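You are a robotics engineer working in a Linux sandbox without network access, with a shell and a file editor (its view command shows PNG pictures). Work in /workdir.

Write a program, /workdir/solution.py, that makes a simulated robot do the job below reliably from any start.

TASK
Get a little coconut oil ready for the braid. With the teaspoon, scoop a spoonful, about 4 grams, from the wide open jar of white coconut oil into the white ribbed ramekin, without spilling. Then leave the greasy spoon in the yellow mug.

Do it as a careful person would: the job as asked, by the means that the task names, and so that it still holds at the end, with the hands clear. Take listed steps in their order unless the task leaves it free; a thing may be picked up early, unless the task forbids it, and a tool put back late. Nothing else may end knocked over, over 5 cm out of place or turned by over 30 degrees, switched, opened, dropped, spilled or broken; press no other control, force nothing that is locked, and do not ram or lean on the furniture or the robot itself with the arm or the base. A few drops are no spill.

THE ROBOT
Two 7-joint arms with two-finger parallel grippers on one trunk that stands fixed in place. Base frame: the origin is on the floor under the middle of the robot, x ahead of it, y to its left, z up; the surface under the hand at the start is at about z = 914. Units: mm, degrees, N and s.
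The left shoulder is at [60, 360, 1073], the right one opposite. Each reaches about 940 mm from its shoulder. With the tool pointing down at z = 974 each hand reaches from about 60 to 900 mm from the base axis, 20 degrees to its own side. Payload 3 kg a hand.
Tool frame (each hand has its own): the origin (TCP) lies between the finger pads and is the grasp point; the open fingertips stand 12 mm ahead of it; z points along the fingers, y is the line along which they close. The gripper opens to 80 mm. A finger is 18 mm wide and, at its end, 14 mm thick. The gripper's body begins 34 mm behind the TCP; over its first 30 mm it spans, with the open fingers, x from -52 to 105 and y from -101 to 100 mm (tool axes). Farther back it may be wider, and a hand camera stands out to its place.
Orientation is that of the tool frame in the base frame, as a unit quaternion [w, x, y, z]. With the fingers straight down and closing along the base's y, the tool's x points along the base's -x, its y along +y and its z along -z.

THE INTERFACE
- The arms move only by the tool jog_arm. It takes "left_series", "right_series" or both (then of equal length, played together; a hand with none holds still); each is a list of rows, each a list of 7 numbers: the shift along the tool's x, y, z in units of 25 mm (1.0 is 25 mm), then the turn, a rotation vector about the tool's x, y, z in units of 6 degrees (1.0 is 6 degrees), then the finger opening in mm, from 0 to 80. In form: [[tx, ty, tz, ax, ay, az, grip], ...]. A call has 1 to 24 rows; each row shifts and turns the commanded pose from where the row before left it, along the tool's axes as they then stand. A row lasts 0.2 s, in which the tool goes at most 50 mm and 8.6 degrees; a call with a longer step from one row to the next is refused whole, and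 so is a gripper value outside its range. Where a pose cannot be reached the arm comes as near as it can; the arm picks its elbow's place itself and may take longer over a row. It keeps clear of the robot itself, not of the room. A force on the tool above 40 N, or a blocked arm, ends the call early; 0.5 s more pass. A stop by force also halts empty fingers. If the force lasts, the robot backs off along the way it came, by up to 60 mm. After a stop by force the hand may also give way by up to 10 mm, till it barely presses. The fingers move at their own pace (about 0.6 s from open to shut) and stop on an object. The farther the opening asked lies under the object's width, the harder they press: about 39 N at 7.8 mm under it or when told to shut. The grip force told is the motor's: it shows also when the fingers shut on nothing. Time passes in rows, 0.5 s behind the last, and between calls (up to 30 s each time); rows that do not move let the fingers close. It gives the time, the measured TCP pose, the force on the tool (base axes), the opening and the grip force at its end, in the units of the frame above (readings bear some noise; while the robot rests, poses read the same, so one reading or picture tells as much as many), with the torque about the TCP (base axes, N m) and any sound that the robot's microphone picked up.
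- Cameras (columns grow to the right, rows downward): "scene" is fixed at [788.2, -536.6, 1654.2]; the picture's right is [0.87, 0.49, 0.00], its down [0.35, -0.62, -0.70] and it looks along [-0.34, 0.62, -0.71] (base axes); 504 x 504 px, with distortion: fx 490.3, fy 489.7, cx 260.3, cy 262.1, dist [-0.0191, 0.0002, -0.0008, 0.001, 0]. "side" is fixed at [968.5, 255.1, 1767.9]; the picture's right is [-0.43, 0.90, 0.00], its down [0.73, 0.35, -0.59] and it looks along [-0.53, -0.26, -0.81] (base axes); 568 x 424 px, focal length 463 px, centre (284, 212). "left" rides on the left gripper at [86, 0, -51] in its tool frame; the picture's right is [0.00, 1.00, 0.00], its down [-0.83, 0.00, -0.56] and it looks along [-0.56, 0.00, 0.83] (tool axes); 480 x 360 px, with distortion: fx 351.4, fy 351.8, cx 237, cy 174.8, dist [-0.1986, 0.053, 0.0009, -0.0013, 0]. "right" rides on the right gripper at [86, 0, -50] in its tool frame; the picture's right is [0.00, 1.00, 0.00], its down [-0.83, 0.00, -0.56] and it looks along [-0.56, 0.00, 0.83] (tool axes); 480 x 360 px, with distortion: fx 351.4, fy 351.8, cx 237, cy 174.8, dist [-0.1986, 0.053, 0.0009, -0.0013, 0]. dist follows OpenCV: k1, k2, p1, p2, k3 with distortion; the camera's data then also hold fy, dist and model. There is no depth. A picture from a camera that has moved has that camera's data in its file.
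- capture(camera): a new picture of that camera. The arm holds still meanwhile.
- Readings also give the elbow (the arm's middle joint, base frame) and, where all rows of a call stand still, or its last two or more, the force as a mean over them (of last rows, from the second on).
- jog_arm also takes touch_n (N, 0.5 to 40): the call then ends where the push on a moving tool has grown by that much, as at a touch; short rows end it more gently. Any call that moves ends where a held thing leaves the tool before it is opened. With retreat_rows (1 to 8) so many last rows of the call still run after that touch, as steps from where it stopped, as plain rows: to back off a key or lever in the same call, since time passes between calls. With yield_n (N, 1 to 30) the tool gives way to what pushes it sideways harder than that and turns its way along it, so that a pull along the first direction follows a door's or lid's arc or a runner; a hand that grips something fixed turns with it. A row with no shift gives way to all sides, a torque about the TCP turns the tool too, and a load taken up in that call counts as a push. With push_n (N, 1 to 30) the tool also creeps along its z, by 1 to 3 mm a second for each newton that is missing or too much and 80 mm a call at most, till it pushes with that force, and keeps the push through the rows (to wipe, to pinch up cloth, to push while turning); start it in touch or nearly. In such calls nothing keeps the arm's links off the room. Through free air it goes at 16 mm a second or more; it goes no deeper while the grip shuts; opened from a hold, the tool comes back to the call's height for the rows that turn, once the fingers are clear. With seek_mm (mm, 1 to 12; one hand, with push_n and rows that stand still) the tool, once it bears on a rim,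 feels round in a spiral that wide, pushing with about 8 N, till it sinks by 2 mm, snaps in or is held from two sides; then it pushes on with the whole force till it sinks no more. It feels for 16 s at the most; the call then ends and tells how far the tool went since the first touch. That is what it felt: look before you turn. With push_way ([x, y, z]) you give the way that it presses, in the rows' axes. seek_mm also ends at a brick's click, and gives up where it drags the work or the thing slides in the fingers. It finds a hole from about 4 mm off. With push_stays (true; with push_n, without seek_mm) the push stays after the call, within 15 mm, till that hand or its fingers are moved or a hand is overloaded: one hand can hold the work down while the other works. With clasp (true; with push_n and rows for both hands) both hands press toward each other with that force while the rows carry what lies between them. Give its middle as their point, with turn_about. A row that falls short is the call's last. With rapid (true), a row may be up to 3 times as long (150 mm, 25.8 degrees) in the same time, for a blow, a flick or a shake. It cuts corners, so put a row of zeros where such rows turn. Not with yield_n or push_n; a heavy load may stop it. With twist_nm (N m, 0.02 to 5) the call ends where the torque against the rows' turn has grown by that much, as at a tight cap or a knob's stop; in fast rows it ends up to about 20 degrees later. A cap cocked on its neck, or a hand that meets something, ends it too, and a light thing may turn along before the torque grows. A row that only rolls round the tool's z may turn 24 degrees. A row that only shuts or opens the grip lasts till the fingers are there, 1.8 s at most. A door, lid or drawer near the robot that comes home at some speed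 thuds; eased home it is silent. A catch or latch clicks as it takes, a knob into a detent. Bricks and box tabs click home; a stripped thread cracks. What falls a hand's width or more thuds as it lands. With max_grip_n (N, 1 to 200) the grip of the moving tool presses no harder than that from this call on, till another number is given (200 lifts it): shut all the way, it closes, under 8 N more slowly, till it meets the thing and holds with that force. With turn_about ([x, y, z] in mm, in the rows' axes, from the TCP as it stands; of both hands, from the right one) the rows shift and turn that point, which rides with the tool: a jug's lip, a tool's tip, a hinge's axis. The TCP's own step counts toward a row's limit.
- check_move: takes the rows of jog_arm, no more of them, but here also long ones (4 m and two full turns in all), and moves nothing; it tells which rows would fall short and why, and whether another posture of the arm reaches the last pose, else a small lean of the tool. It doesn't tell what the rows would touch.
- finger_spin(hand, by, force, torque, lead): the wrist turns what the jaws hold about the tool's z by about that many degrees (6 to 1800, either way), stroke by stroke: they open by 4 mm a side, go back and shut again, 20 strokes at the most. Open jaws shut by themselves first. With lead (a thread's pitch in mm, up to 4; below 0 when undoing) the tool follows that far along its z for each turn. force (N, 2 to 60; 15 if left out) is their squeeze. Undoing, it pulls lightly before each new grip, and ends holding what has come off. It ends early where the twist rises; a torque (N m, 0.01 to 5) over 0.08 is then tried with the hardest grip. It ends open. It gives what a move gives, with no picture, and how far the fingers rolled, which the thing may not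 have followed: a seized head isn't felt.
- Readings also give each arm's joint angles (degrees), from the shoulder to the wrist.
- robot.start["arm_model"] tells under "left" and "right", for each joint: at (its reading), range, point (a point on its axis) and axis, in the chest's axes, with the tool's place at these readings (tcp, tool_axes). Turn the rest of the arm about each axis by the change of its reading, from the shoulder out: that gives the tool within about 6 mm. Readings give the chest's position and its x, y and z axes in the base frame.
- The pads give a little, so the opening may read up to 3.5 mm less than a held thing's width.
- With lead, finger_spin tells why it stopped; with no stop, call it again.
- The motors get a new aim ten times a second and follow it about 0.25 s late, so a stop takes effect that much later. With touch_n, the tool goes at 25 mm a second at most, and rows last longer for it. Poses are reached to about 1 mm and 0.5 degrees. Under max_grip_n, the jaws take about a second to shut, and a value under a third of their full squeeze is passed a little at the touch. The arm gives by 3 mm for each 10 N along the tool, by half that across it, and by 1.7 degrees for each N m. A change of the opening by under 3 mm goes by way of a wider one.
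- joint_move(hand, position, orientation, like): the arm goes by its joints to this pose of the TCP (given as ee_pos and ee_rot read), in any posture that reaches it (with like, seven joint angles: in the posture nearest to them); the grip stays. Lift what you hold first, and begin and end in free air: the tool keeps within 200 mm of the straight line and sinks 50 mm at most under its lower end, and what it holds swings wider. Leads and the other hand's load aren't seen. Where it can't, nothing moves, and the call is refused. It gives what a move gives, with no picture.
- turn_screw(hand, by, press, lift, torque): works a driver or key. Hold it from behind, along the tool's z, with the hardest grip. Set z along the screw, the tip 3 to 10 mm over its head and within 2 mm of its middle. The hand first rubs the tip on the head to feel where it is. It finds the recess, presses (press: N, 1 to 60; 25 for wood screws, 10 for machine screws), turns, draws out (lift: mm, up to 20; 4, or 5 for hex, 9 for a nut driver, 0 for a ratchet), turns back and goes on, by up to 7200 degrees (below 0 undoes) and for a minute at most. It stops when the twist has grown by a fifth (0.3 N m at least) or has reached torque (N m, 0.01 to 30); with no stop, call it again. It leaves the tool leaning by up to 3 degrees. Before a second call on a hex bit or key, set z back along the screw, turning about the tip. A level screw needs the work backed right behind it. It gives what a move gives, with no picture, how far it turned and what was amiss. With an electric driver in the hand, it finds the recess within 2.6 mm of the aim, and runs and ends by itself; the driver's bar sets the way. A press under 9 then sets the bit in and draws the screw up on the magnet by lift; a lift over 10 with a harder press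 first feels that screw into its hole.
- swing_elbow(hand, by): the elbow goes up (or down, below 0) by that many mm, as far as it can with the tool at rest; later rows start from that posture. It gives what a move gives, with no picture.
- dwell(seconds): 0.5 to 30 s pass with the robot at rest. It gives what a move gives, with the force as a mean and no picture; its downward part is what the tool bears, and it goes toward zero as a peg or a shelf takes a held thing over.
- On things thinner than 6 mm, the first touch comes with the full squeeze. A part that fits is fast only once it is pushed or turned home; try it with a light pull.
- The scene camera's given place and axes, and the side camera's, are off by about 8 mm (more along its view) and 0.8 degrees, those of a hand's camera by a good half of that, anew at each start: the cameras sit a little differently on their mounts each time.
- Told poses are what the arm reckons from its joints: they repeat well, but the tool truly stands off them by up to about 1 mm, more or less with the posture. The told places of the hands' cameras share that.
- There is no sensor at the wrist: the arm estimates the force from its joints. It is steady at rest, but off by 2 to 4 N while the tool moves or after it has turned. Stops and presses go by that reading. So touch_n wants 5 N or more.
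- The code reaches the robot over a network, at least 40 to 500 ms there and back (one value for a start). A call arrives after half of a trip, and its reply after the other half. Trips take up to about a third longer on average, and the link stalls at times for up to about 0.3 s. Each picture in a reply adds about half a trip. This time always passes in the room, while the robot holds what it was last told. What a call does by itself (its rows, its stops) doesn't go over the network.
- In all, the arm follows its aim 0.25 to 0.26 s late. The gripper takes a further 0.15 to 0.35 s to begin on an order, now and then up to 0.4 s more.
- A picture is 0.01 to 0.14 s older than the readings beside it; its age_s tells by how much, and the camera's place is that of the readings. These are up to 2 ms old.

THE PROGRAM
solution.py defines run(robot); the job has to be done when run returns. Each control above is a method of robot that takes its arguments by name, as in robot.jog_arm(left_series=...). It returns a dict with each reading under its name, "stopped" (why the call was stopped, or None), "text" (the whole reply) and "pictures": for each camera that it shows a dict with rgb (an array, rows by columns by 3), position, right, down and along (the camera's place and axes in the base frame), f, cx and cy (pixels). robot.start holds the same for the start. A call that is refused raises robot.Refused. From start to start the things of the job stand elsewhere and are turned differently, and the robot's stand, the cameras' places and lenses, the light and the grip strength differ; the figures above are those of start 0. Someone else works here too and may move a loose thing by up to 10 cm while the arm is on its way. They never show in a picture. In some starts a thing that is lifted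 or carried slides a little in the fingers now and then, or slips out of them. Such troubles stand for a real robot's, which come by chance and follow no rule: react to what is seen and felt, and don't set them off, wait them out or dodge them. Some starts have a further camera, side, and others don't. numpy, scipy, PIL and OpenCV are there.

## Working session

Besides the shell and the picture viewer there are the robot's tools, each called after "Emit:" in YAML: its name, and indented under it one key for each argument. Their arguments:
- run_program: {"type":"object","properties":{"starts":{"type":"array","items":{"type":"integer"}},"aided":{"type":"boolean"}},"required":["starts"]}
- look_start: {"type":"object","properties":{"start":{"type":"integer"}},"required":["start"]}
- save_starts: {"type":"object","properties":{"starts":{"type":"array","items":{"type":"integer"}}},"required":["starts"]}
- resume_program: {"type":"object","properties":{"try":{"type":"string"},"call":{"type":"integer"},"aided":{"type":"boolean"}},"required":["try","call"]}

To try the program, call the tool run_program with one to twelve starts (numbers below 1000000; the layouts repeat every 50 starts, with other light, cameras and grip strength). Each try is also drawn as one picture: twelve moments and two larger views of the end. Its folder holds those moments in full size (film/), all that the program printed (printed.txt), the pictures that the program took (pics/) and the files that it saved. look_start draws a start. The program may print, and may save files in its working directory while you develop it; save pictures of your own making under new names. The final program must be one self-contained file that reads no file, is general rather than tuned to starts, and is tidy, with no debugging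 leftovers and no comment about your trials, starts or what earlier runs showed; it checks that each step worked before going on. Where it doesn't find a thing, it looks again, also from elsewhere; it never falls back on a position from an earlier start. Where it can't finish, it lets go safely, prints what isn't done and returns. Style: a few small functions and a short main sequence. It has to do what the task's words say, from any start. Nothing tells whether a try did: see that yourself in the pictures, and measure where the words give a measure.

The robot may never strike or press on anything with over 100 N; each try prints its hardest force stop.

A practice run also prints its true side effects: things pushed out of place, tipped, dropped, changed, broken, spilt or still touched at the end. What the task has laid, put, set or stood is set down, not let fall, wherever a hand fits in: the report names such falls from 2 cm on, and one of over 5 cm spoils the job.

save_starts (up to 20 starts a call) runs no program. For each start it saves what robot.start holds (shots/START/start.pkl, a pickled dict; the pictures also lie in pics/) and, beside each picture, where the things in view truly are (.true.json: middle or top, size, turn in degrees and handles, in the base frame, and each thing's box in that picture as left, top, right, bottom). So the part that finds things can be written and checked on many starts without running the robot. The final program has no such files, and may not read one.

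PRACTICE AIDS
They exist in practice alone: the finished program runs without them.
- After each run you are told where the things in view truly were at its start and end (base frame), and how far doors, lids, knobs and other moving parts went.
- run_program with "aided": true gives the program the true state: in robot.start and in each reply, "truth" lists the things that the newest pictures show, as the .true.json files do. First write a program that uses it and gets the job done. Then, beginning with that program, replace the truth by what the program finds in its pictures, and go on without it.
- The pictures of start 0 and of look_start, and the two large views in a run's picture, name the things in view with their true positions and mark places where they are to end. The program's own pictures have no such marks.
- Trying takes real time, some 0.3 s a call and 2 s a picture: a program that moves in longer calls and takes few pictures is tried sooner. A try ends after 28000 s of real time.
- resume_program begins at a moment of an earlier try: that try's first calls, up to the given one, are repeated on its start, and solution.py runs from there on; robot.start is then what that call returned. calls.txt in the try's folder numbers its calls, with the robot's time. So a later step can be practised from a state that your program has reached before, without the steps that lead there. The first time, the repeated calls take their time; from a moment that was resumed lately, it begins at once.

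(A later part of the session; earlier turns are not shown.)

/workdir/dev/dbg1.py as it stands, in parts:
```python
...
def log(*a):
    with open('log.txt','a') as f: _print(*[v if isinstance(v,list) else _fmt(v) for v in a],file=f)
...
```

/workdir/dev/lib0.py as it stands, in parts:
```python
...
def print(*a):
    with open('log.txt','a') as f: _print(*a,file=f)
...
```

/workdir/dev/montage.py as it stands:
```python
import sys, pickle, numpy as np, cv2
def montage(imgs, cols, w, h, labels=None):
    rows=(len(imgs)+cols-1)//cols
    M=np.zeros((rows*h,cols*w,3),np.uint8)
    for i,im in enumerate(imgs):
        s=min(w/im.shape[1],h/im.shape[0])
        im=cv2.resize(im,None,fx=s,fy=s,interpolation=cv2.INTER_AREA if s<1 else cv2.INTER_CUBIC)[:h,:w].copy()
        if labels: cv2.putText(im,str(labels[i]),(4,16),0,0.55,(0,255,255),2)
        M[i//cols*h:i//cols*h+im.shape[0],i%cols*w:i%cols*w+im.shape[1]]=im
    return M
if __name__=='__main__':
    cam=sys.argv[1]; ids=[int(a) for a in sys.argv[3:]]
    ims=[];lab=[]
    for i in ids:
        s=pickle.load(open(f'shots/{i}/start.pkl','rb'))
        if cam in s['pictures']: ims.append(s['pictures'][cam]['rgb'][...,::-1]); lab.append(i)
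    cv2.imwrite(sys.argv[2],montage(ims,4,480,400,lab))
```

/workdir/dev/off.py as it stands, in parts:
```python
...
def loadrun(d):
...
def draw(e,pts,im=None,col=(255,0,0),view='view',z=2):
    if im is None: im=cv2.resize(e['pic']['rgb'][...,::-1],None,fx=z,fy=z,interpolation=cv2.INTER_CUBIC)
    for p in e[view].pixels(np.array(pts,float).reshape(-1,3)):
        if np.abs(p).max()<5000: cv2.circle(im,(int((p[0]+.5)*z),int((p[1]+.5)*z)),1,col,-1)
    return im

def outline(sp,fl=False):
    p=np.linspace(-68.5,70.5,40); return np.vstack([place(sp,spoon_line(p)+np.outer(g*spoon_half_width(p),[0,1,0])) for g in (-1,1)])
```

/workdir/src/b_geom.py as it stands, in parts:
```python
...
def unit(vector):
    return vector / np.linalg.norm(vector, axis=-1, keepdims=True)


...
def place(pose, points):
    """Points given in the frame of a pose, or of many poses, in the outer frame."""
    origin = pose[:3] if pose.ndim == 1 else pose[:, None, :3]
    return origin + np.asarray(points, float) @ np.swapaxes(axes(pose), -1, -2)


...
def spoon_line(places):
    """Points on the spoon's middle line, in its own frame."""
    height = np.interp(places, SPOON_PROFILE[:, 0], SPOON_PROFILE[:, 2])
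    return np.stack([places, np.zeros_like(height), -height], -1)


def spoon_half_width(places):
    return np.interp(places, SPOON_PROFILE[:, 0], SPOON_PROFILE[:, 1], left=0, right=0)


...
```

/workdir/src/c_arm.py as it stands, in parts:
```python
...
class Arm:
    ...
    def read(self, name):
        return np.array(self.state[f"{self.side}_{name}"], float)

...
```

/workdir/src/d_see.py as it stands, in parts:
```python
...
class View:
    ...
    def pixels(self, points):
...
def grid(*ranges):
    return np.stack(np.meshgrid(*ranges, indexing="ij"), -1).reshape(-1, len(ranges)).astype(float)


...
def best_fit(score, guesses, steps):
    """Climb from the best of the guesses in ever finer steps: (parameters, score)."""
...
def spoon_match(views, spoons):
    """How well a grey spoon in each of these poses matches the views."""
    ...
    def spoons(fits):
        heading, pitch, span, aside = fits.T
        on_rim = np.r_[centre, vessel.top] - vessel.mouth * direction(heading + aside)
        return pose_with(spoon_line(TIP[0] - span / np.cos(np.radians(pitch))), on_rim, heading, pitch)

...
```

View /workdir/tmp/m.png

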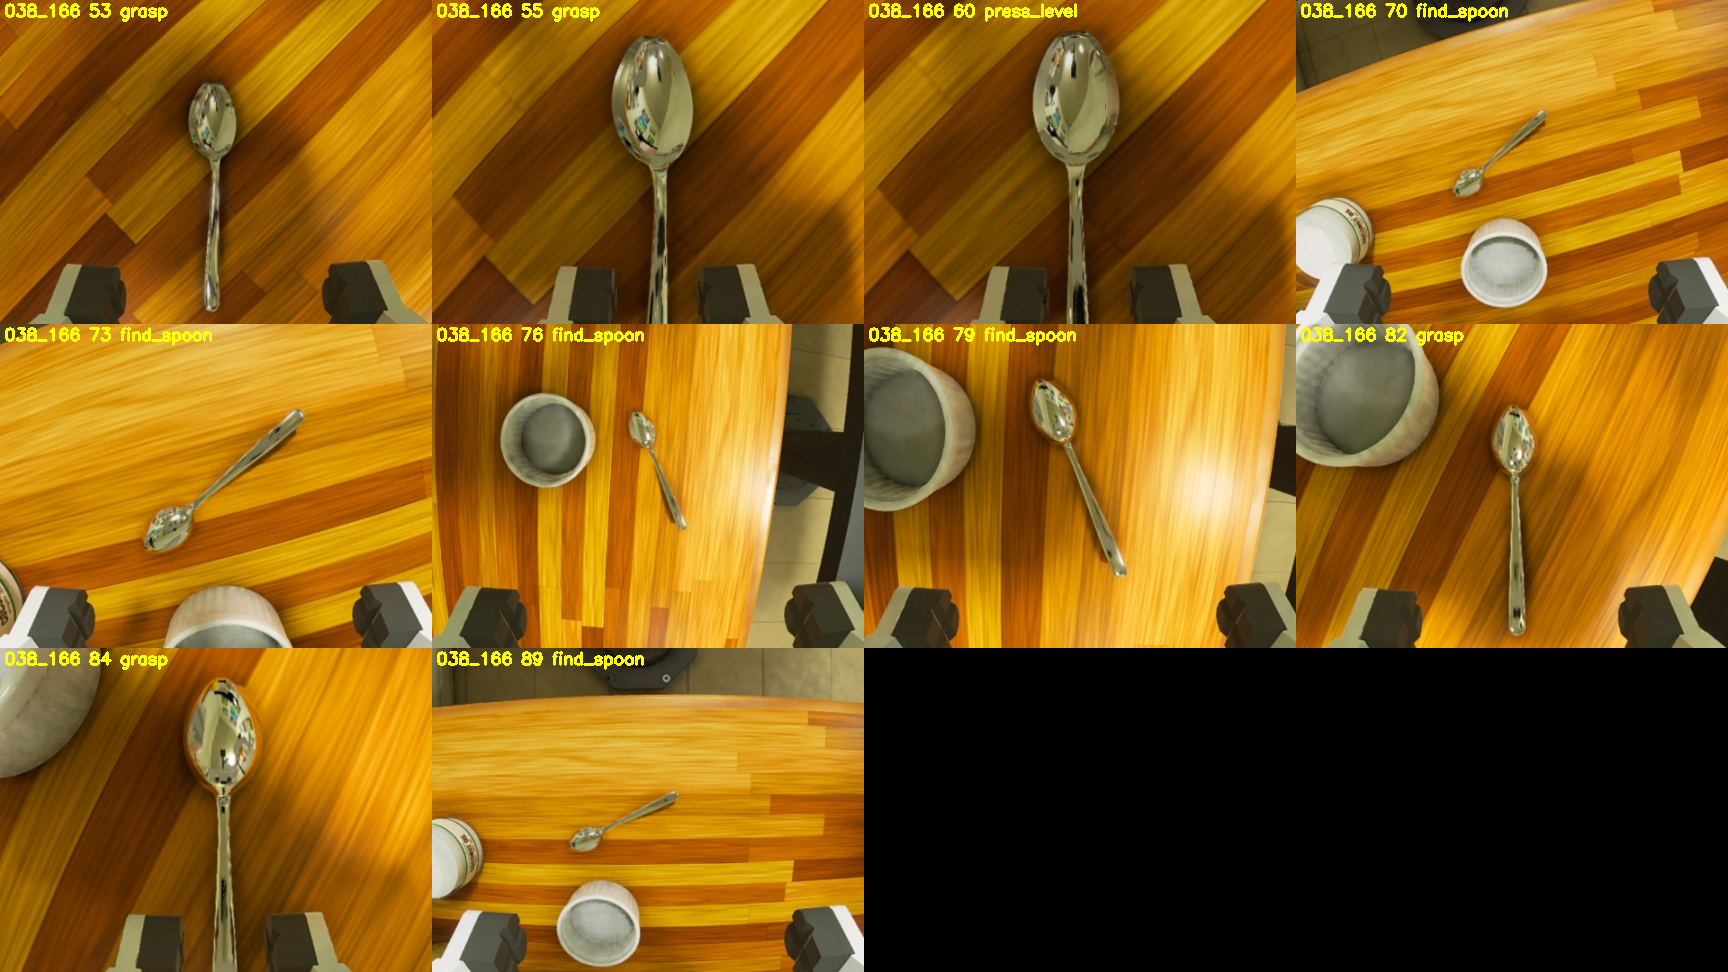

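```bash
cd /workdir && grep -l "turn_over" runs/*/solution.py | tr '\n' ' '; echo; grep -l "^> turn_over" runs/*/log.txt; grep -lE "tilt 1[4-8][0-9]" runs/*/log.txt runs/*/printed.txt; f=$(grep -l "def turn_over" runs/*/solution.py | tail -1); echo $f; sed -n '/def turn_over/,/^    def [a-s]/p' $f; grep -n -i -E "flip|face" $f | head -30; cat dev/flip.py
```

```text
runs/020_start0/solution.py runs/020_start1/solution.py runs/020_start10/solution.py runs/020_start3/solution.py runs/020_start4/solution.py runs/020_start7/solution.py runs/021_start0/solution.py runs/021_start10/solution.py runs/021_start12/solution.py runs/021_start3/solution.py runs/021_start7/solution.py runs/021_start8/solution.py runs/022_start12/solution.py runs/022_start5/solution.py runs/022_start7/solution.py runs/022_start8/solution.py runs/023_start2/solution.py runs/023_start4/solution.py runs/023_start9/solution.py runs/024_start59/solution.py runs/025_start11/solution.py runs/025_start12/solution.py runs/025_start13/solution.py runs/026_start11/solution.py runs/027_start11/solution.py runs/028_start11/solution.py runs/029_start11/solution.py runs/029_start13/solution.py runs/029_start14/solution.py runs/029_start15/solution.py runs/030_start16/solution.py runs/030_start17/solution.py runs/030_start18/solution.py runs/030_start65/solution.py runs/031_start115/solution.py runs/031_start15/solution.py runs/032_start17/solution.py runs/034_start100/solution.py runs/034_start101/solution.py runs/034_start102/solution.py runs/034_start103/solution.py runs/034_start11/solution.py runs/034_start19/solution.py runs/035_start118/solution.py runs/035_start68/solution.py runs/036_start102/solution.py runs/037_start102/solution.py runs/037_start11/solution.py runs/037_start150/solution.py runs/037_start55/solution.py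 runs/038_start154/solution.py runs/038_start156/solution.py runs/038_start157/solution.py runs/038_start158/solution.py runs/038_start159/solution.py runs/038_start160/solution.py runs/038_start162/solution.py runs/038_start166/solution.py 
runs/006_start0/log.txt
runs/038_start166/log.txt
runs/029_start15/solution.py
    def turn_over(self):
        """Stand the spoon on its tip past upright, then lower the handle, which pivots in a light grip."""
        arm, hold = self.arm, self.arm.hold

        def lowering(spoon):
            tip = np.r_[place(spoon, TIP)[:2], COUNTER]
            for height, pitch in ((12, 70), (0, 70), (0, 55), (0, 40), (2, 20), (8, 4)):
                pinch = place(pose_with(TIP, tip + [0, 0, height], spoon[3], pitch), spoon_line(hold.along))
                yield pose_with([0, 0, hold.depth], pinch, spoon[3] + 180, pitch / 70 * (110 - hold.lean))

        poses, _ = arm.approach([(cost, list(lowering(spoon)), None) for cost, spoon in self.free_places(arm)])
        arm.follow(poses[1:], step=8, turn=5, max_grip_n=5)
        arm.release()
        self.find_spoon()

    def take_spoon(self):
        """Get the spoon into the working hand, by way of the counter if it lies awkwardly."""
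        worker = self.worker()
        for _ in range(8):
            if self.arm.hold:
                return
            options = {arm: self.grasps(arm is worker) for arm in self.arms}
            arm = self.easiest(options)
            self.grasp(arm, options[arm])
            if self.spoon.vessel:
                arm.follow([raised(arm.pose, 80)], step=2)  # slowly, so that no oil comes along
                self.lay_down(worker)
                self.find_spoon()
            elif arm is not worker or not self.fit_for_work(arm.hold):
                self.spoon = self.spoon._replace(pose=self.lay_down(worker))
            elif arm.hold.flipped:
                self.turn_over()
        raise Trouble("the spoon cannot be taken up")

    def persist(self, step):
25:# The teaspoon along its length, bowl last: place, half width, height when it lies face up.
33:Spoon = namedtuple("Spoon", "match pose flipped vessel")
100:def spoon_line(places, flipped=False):
103:    height = 17 - height - 0.085 * places if flipped else height
111:class Hold(namedtuple("Hold", "along depth lean turn flipped", defaults=(0, False))):
115:        pinch = place(spoon, [spoon_line(self.along, self.flipped)])[..., 0, :]
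121:        return pose_with(spoon_line(self.along, self.flipped), pinch, hand[3] - self.turn,
477:def spoon_outline(spoons, places, flipped=False):
480:    outline = spoon_line(places, flipped) + np.outer(sides * spoon_half_width(places), [0, 1, 0])
486:def spoon_match(views, spoons, flipped=False):
488:    points, normals = spoon_outline(spoons, np.r_[-69, np.linspace(-69, 70, 24), 70], flipped)
501:def fit_spoon(views, spots, flips=(False, True)):
507:    for flipped in flips:
508:        pose, match = best_fit(lambda spoons: spoon_match(views, spoons, flipped), guesses, (2, 2, 0, 2, 0, 0))
509:        fits.append(Spoon(match, pose, flipped, None))
535:    pose, match = best_fit(lambda poses: spoon_match([view], poses, spoon.flipped), guesses, (1, 1, 0, 1, 0, 0))
611:            self.spoon = fit_spoon(views, counter[counter[:, 0] < 820], flips=[False])
690:        askew = self.jolted and not (spoon.vessel or spoon.flipped)
692:            height = place(spoon.pose, spoon_line(along, spoon.flipped))[2] - COUNTER
694:            hold = Hold(along, max(4, 12 - room_below), lean, turn, spoon.flipped)
789:            elif arm.hold.flipped:
854:TURNING_HOLD = WORK_HOLD._replace(along=-45, flipped=True)
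_take=Cook.take_spoon; _done=[]
def _t(c):
    t=SPY[0].start['truth']; j=[x for x in t if x['name']=='coconut oil jar'][0]['centre']
    if not _done and int(j[0]) in FLIP:
        _done.append(1); w=c.worker()
        for k in range(2):
            H=WORK_HOLD._replace(along=-45,depth=13); hand=H.hand(c.spoon.pose); o=[(0,[raised(hand,100),hand],H)]
            if w.least_effort(o)<150: break
            options={a:c.grasps(False) for a in c.arms}; a=c.easiest(options); c.grasp(a,options[a]); a.follow([raised(a.pose,20)]); c.lay_down(w)
        c.grasp(c.use(w),o); w.follow([raised(w.pose,20)]); c.turn_over()
    _take(c)
Cook.take_spoon=_t
FLIP=(495,607)
```

```bash
cd /workdir && grep -n -A14 "^> turn_over" runs/006_start0/log.txt | sed 's/np.float64(\([-0-9.]*\))/\1/g; s/\.0\([],) ]\)/\1/g; s/, /,/g; s/ q .*//' | cut -c1-150 | head -50; echo; for d in runs/0[2-3]*; do [ -f $d/log.txt ] && grep -H -B1 -A0 -E "left t| w 0(\.[0-9])? " $d/log.txt | grep -B1 -E "left t" | sed 's/ F .*//' | cut -c1-110; done | head -40
```

```text
runs/020_start0/log.txt:    23 l 54.3 6 [555, 74, 949] [151, -35] w 0.0
runs/020_start0/log.txt:STOP 23 stopped in row 6 (left hand): the held thing left the tool; the commanded pose
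--
runs/020_start0/log.txt:    68 r 131.1 1 [559, 69, 949] [149, -35] w 0.0
runs/020_start0/log.txt:STOP 68 stopped in row 1 (right hand): the held thing left the tool; the commanded pos
runs/020_start3/log.txt:    39 l 79.5 7 [625, 371, 949] [148, -18] w 0.0
runs/020_start3/log.txt:STOP 39 stopped in row 1 (left hand): the held thing left the tool; the commanded pose
runs/020_start7/log.txt:    77 r 105.5 3 [591, 167, 987] [149, 0] w 0.0
runs/020_start7/log.txt:STOP 77 stopped in row 3 (right hand): the held thing left the tool; the commanded pos
--
runs/020_start7/log.txt:    133 r 175.9 3 [590, 166, 959] [149, 0] w 0.0
runs/020_start7/log.txt:STOP 133 stopped in row 2 (right hand): the held thing left the tool; the commanded po
runs/021_start0/log.txt:    23 l 48.1 7 [565, 97, 951] [156, -35] w 0.0
runs/021_start0/log.txt:STOP 23 stopped in row 7 (left hand): the held thing left the tool; the commanded pose
--
runs/021_start0/log.txt:    47 l 86.4 6 [554, 46, 948] [0, 0] w 0.0
runs/021_start0/log.txt:STOP 47 stopped in row 6 (left hand): the held thing left the tool; the commanded pose
runs/021_start10/log.txt:    22 r 44.8 5 [548, 156, 950] [-30, -35] w 0.0
runs/021_start10/log.txt:STOP 22 stopped in row 5 (right hand): the held thing left the tool; the commanded po
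runs/021_start3/log.txt:    23 l 51.7 7 [593, 164, 950] [150, -35] w 0.0
runs/021_start3/log.txt:STOP 23 stopped in row 7 (left hand): the held thing left the tool; the commanded pose
runs/021_start7/log.txt:    22 r 38.5 9 [531, 86, 948] [150, 0] w 0.0
runs/021_start7/log.txt:STOP 22 stopped in row 9 (right hand): the held thing left the tool; the commanded pos
--
runs/021_start7/log.txt:    46 r 73.7 10 [573, 7, 1024] [-16, -32] w 0.0
runs/021_start7/log.txt:STOP 46 stopped in row 8 (right hand): the held thing left the tool; the commanded pos
runs/021_start8/log.txt:    28 l 44.6 8 [548, 106, 950] [-165, -35] w 0.0
runs/021_start8/log.txt:STOP 28 stopped in row 8 (left hand): the held thing left the tool; the commanded pose
runs/023_start2/log.txt:    43 r 67.3 8 [571, 126, 1034] [-9, -32] w 0.0
runs/023_start2/log.txt:STOP 43 stopped in row 7 (right hand): the held thing left the tool; the commanded pos
runs/038_start159/log.txt:    62 r 127.3 18 [536, 242, 968] [14, -34] w 0.0
runs/038_start159/log.txt:STOP 62 stopped in row 7 (right hand): the held thing left the tool; the commanded p
```

```bash
cd /workdir && cat > dev/t36.py <<'E'
import re,glob
for f in sorted(glob.glob('runs/0[1-9]*/log.txt')):
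    L=open(f).read().split('\n'); prev=None
    for i,l in enumerate(L):
        m=re.match(r'    (\d+) ([lr]) ([\d.]+) (\d+) (\[.*?\]) (\[.*?\]) w ([-\d.]+)',l)
        if m:
            w=float(m[7])
            if prev and prev[2]==m[2] and 2<float(prev[7])<10 and w<1.5:
                t=[re.search(r'true.*',x)[0] for x in L[i:i+14] if 'true [' in x]
                print(f[5:-8],prev[1],prev[3],prev[5],'->',m[3],m[5],t[:1])
            prev=m
E
python dev/t36.py
```

```text
020_start0 21 51.1 [629, 266, 949] -> 54.3 [555, 74, 949] ['true [598.0, 208.0, 921.0] yaw 178.0 tilt 0']
020_start0 66 129.5 [559, 69, 950] -> 131.1 [559, 69, 949] ['true [543.0, 79.0, 921.0] yaw 148.0 tilt 0']
020_start3 37 77.5 [625, 372, 949] -> 79.5 [625, 371, 949] ['true [634.0, 370.0, 921.0] yaw -33.0 tilt 13']
020_start7 75 103.6 [589, 167, 927] -> 104.4 [590, 167, 946] ['true [597.0, 162.0, 921.0] yaw -30.0 tilt 5']
020_start7 131 173.9 [590, 167, 928] -> 174.9 [589, 166, 948] ['true [597.0, 162.0, 921.0] yaw -30.0 tilt 0']
021_start0 21 45.2 [629, 267, 949] -> 48.1 [565, 97, 951] ['true [601.0, 219.0, 921.0] yaw -171.0 tilt 13']
021_start0 45 83.4 [609, 220, 947] -> 86.4 [554, 46, 948] []
021_start10 20 42.0 [504, 282, 950] -> 44.8 [548, 156, 950] ['true [524.0, 232.0, 921.0] yaw 159.0 tilt 5']
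021_start10 56 103.0 [557, 152, 930] -> 104.0 [556, 152, 950] ['true [548.0, 158.0, 921.0] yaw 150.0 tilt 5']
021_start3 21 47.9 [629, 370, 950] -> 51.7 [593, 164, 950] ['true [611.0, 259.0, 921.0] yaw -27.0 tilt 13']
021_start7 20 35.2 [525, 217, 946] -> 38.5 [531, 86, 948] ['true [538.0, 130.0, 921.0] yaw 0.0 tilt 0']
021_start7 44 71.5 [522, 129, 950] -> 73.7 [573, 7, 1024] ['true [520.0, 99.0, 921.0] yaw 1.0 tilt 18']
021_start8 26 42.3 [521, 293, 950] -> 44.6 [548, 106, 950] ['true [527.0, 226.0, 921.0] yaw -141.0 tilt 13']
023_start2 41 65.2 [525, 200, 949] -> 67.3 [571, 126, 1034] ['true [531.0, 204.0, 921.0] yaw -3.0 tilt 13']
034_start102 46 69.4 [480, 209, 930] -> 70.1 [480, 208, 951] ['true [482.0, 213.0, 921.0] yaw 50.0 tilt 0']
037_start102 27 48.8 [458, 266, 928] -> 49.7 [458, 266, 948] ['true [467.0, 271.0, 921.0] yaw 52.0 tilt 18']
038_start159 28 64.5 [566, 314, 930] -> 67.0 [566, 314, 949] ['true [576.0, 321.0, 921.0] yaw 24.0 tilt 13']
038_start159 60 124.8 [561, 313, 950] -> 127.3 [536, 242, 968] ['true [571.0, 308.0, 921.0] yaw 19.0 tilt 0']
038_start166 63 113.5 [565, 166, 950] -> 117.0 [554, 6, 1014] ['true [535.0, 1.0, 922.0] yaw -63.0 tilt 176']
```

```bash
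cd /workdir && cat > dev/t37.py <<'E'
exec(open('dev/off.py').read())
import re
def refit(views,pose):
    guesses = pose + grid(range(-10, 11, 2), range(-10, 11, 2), [0], range(-8, 9, 2), [0], [0])
    return best_fit(lambda poses: spoon_match(views, poses), guesses, (1, 1, 0, 1, 0, 0))
for d in sys.argv[1:]:
    out=[]
    for e in loadrun(d):
        t=e['truth'].get('teaspoon')
        if e['tag'] in('find_spoon','grasp') and t and t['centre'][2]<925 and e['n']<106:
            p=np.r_[t['centre'][:2],914,t['yaw'],0,0]
            a,ma=refit([e['view']],p); b,mb=refit([e['view']],a+[0,0,17,0,-4.9,180])
            if max(ma,mb)>0.3: out.append(f"{e['tag'][0]}{np.linalg.norm(e['view'].origin-p[:3]):.0f}/t{t.get('tilt')} {ma:.2f} {mb:.2f}"+(f' {b[:2]-p[:2]}' if t.get('tilt',0)>90 else ''))
    print(d[5:],' | '.join(out),flush=True)
E
python dev/t37.py runs/038_start166 runs/038_start15[6789] runs/037_start102 runs/034_start10[12] runs/034_start19
```

```text
038_start166 g209/t0 0.94 0.92 | g135/t0 0.73 0.73 | g194/t0 0.93 0.87 | g128/t18 0.70 0.65 | f368/t18 0.89 0.88 | f217/t18 0.86 0.91 | g191/t18 0.91 0.84 | g116/t18 0.81 0.81 | f346/t176 0.66 0.72 [-2.   1.8] | f208/t176 0.59 0.57 [-3.4  3.4] | f344/t176 0.72 0.69 [ 0.4 -1. ] | f207/t176 0.66 0.55 [-2.2  3.9] | g195/t176 0.68 0.62 [-0.5  2.5] | g115/t176 0.52 0.49 [-0.5  2.2] | f353/t176 0.66 0.77 [-3.   1.2] | f208/t176 0.58 0.56 [-3.3  3. ] | f342/t176 0.72 0.70 [-1.1 -1. ] | f207/t176 0.63 0.55 [-1.5  1.5] | g194/t176 0.68 0.63 [0.1 1.6] | g115/t176 0.47 0.49 [-0.6  1.5]
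038_start156 g205/t0 0.92 0.74 | g133/t5 0.79 0.74 | f357/t5 0.90 0.92 | f216/t5 0.86 0.74 | g205/t5 0.94 0.77 | g127/t5 0.91 0.95 | g205/t5 0.81 0.86 | g128/t5 0.88 0.91
038_start157 g180/t0 0.95 0.85 | g197/t5 0.35 0.10 | f397/t5 0.89 0.82 | f227/t5 0.92 0.88 | g195/t5 0.92 0.77 | g120/t5 0.94 0.93
038_start158 g198/t0 0.79 0.69 | g137/t18 0.33 0.35 | f350/t18 0.89 0.77 | f209/t18 0.89 0.78 | g197/t18 0.83 0.73 | g119/t18 0.68 0.77 | g217/t0 0.90 0.81 | g139/t0 0.91 0.89
038_start159 g202/t0 0.91 0.83 | g124/t0 0.95 0.94 | f370/t13 0.91 0.87 | f224/t13 0.89 0.91 | g201/t13 0.87 0.77 | g123/t13 0.87 0.89 | f383/t0 0.93 0.86 | f224/t0 0.93 0.93 | g202/t0 0.92 0.83 | g123/t0 0.94 0.93
037_start102 g196/t0 0.92 0.85 | g136/t0 0.85 0.61 | f354/t18 0.92 0.84 | f212/t18 0.87 0.60 | g204/t18 0.87 0.85 | g127/t18 0.73 0.73 | g208/t0 0.87 0.81 | g134/t0 0.95 0.95
034_start101 g204/t0 0.93 0.93 | g121/t18 0.60 0.42 | f348/t18 0.93 0.89 | f212/t18 0.94 0.95 | g203/t18 0.92 0.92 | g127/t18 0.77 0.75 | g201/t5 0.92 0.82 | g123/t5 0.94 0.94
034_start102 g198/t0 0.88 0.84 | g125/t18 0.41 0.17 | f362/t18 0.91 0.64 | f212/t18 0.88 0.62 | g204/t18 0.87 0.84 | g128/t18 0.73 0.72 | f350/t0 0.89 0.88 | f212/t0 0.93 0.93 | g203/t0 0.94 0.93 | g128/t0 0.73 0.75 | g211/t0 0.91 0.84 | g134/t0 0.94 0.95
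034_start19 g201/t0 0.84 0.70 | g122/t0 0.83 0.87 | g214/t0 0.86 0.76 | g147/t18 0.72 0.58 | f347/t18 0.73 0.71 | f213/t18 0.75 0.63 | g221/t18 0.77 0.75 | g145/t18 0.79 0.84 | g216/t18 0.80 0.72 | g139/t18 0.66 0.77
```

```bash
cd /workdir && cat > dev/t38.py <<'E'
exec(open('dev/off.py').read())
ims=[];lab=[]
for e in loadrun('runs/038_start166'):
    t=e['truth'].get('teaspoon')
    if e['n'] in (53,55,73,79,82,84):
        p=np.r_[t['centre'][:2],914,t['yaw'],0,0]
        if t['tilt']>90: p=p+[0,0,17,0,4.9,180]
        v=e['view']; z=4 if e['n'] not in(55,84) else 2.4
        c=(v.pixels(place(p,[40,0,-8]))*z).astype(int)
        im=draw(e,outline(p),z=z); g=cv2.resize(np.uint8(np.nan_to_num(v.grey)*360),None,fx=z,fy=z)
        f=lambda a:cv2.getRectSubPix(a,(300,380),(float(c[0]),float(c[1])))
        ims.append(np.vstack([f(im),cv2.cvtColor(f(g),cv2.COLOR_GRAY2BGR)]))
        print(place(p,spoon_line(np.array([-69.,-45,15,45,70])))[:,2]-914)
cv2.imwrite('tmp/m.png',np.hstack(ims))
E
python dev/t38.py
```

```text
[ 2.   3.2 13.5  9.1  9. ]
[ 2.   3.2 13.5  9.1  9. ]
[ 9.1  9.9  4.8 11.8 14. ]
[ 9.1  9.9  4.8 11.8 14. ]
[ 9.1  9.9  4.8 11.8 14. ]
[ 9.1  9.9  4.8 11.8 14. ]
```

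View /workdir/tmp/m.png

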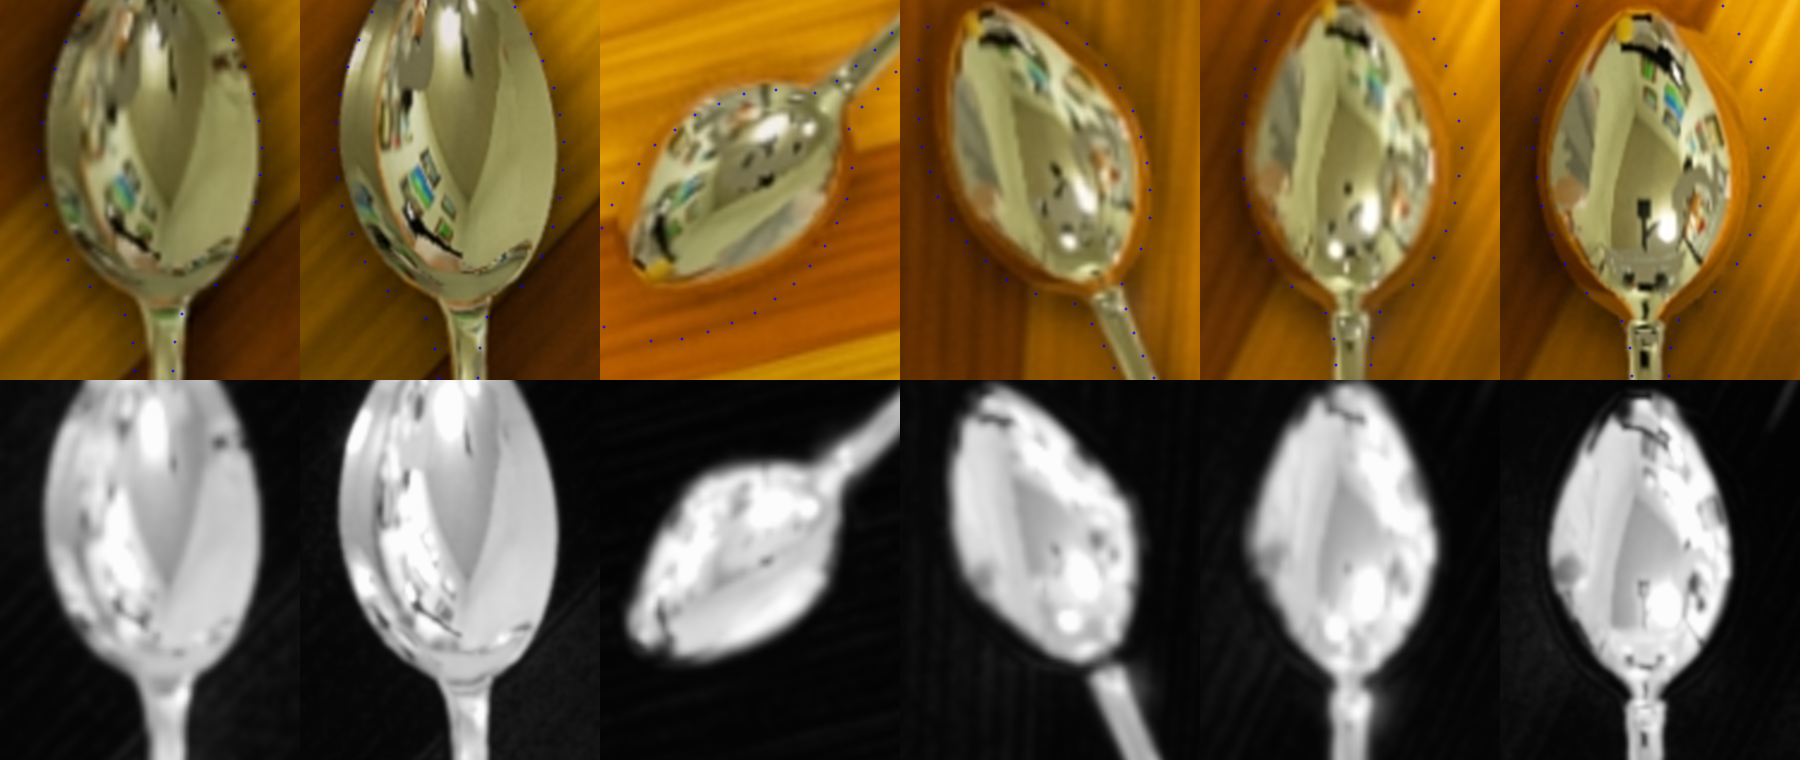

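```bash
cd /workdir && cat > dev/t37.py <<'E'
exec(open('dev/off.py').read())
K=[0.86]
def spoon_outline(spoons, places):
    sides, places = np.tile([-1, 1], len(places)), np.repeat(places, 2)
    widths = spoon_half_width(places) * np.where((abs(spoons[0,5])>90) & (places > 24), K[0], 1)
    outline = spoon_line(places) + np.outer(sides * widths, [0, 1, 0])
    flare = spoon_half_width(places - 0.5) - spoon_half_width(places + 0.5)
    points = place(spoons, outline)
    return points, place(spoons, outline + unit(np.c_[flare, sides, 0 * flare])) - points
def refit(views,pose):
    guesses = pose + grid(range(-10, 11, 2), range(-10, 11, 2), [0], range(-8, 9, 2), [0], [0])
    return best_fit(lambda poses: spoon_match(views, poses), guesses, (1, 1, 0, 1, 0, 0))
V=[e['view'] for e in loadrun('runs/038_start166') if 68<e['n']<106]
for k in (0.76,0.8,0.83,0.86,0.9):
    K[0]=k; print(k,best_fit(lambda p:spoon_match(V,p),np.array([535,1,931,-63,-4.9,180.])+grid([-2,0,2],[-2,0,2],[-2,0,2],[0],[-2,0,2],[0]),(1,1,1,1,1,0)))
K[0]=0.83
for d in sys.argv[1:]:
    out=[]
    for e in loadrun(d):
        t=e['truth'].get('teaspoon')
        if e['tag'] in('find_spoon','grasp') and t and t['centre'][2]<925 and e['n']<106:
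            p=np.r_[t['centre'][:2],914,t['yaw'],0,0]
            a,ma=refit([e['view']],p); b,mb=refit([e['view']],a+[0,0,17,0,-4.9,180])
            if max(ma,mb)>0.3: out.append(f"{e['tag'][0]}{np.linalg.norm(e['view'].origin-p[:3]):.0f}/t{t.get('tilt')} {ma:.2f} {mb-ma:+.2f}"+(f' {b[:2]-p[:2]}' if t.get('tilt',0)>90 else ''))
    print(d[5:],' | '.join(out),flush=True)
E
python dev/t37.py runs/038_start166 runs/038_start15[689] runs/037_start102 runs/034_start10[12] runs/034_start19
```

```text
0.76 (array([534.9,   0.4, 928.5, -62.9,  -3.8, 180. ]), np.float64(0.754642614582241))
0.8 (array([534.2,   1.5, 928.5, -62.9,  -3.9, 180. ]), np.float64(0.743397620055287))
0.83 (array([534.2,   1.6, 928.9, -62.6,  -4.8, 180. ]), np.float64(0.7400198726330773))
0.86 (array([534.2,   1.6, 928.9, -62.6,  -4.8, 180. ]), np.float64(0.7236083984375))
0.9 (array([534.2,   1.6, 928.9, -62.6,  -4.8, 180. ]), np.float64(0.6910469184487553))
038_start166 g209/t0 0.94 -0.06 | g135/t0 0.73 -0.00 | g194/t0 0.93 -0.11 | g128/t18 0.70 -0.10 | f368/t18 0.89 -0.04 | f217/t18 0.86 -0.00 | g191/t18 0.91 -0.11 | g116/t18 0.81 +0.02 | f346/t176 0.66 +0.16 [-2.1  1.1] | f208/t176 0.59 +0.17 [-1.  -1.1] | f344/t176 0.72 +0.09 [ 0.5 -1.3] | f207/t176 0.66 +0.06 [ 0.9 -2.6] | g195/t176 0.68 +0.07 [ 1.9 -2.8] | g115/t176 0.52 +0.22 [0.2 1.6] | f353/t176 0.66 +0.20 [-3.1  1. ] | f208/t176 0.58 +0.16 [-0.8 -1.5] | f342/t176 0.72 +0.11 [-1.2 -1.4] | f207/t176 0.63 +0.10 [ 0.6 -2.8] | g194/t176 0.68 +0.14 [0.2 0.6] | g115/t176 0.47 +0.26 [-0.1  1.4]
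038_start156 g205/t0 0.92 -0.20 | g133/t5 0.79 -0.05 | f357/t5 0.90 +0.00 | f216/t5 0.86 -0.16 | g205/t5 0.94 -0.24 | g127/t5 0.91 -0.10 | g205/t5 0.81 -0.02 | g128/t5 0.88 -0.07
038_start158 g198/t0 0.79 -0.10 | g137/t18 0.33 +0.13 | f350/t18 0.89 -0.11 | f209/t18 0.89 -0.15 | g197/t18 0.83 -0.15 | g119/t18 0.68 +0.11 | g217/t0 0.90 -0.17 | g139/t0 0.91 -0.14
038_start159 g202/t0 0.91 -0.17 | g124/t0 0.95 -0.15 | f370/t13 0.91 -0.05 | f224/t13 0.89 -0.03 | g201/t13 0.87 -0.14 | g123/t13 0.87 -0.02 | f383/t0 0.93 -0.11 | f224/t0 0.93 -0.06 | g202/t0 0.92 -0.18 | g123/t0 0.94 -0.16
037_start102 g196/t0 0.92 -0.18 | g136/t0 0.85 -0.29 | f354/t18 0.92 -0.06 | f212/t18 0.87 -0.17 | g204/t18 0.87 +0.02 | g127/t18 0.73 -0.01 | g208/t0 0.87 -0.14 | g134/t0 0.95 -0.11
034_start101 g204/t0 0.93 -0.04 | g121/t18 0.60 -0.15 | f348/t18 0.93 -0.10 | f212/t18 0.94 -0.08 | g203/t18 0.92 -0.01 | g127/t18 0.77 -0.02 | g201/t5 0.92 -0.21 | g123/t5 0.94 -0.15
034_start102 g198/t0 0.88 -0.12 | g125/t18 0.41 -0.15 | f362/t18 0.91 -0.21 | f212/t18 0.88 -0.16 | g204/t18 0.87 +0.00 | g128/t18 0.73 -0.01 | f350/t0 0.89 -0.04 | f212/t0 0.93 -0.07 | g203/t0 0.94 -0.08 | g128/t0 0.73 +0.02 | g211/t0 0.91 -0.15 | g134/t0 0.94 -0.10
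034_start19 g201/t0 0.84 -0.11 | g122/t0 0.83 +0.09 | g214/t0 0.86 -0.18 | g147/t18 0.72 -0.12 | f347/t18 0.73 +0.01 | f213/t18 0.75 -0.10 | g221/t18 0.77 +0.02 | g145/t18 0.79 +0.05 | g216/t18 0.80 -0.08 | g139/t18 0.66 +0.17
```

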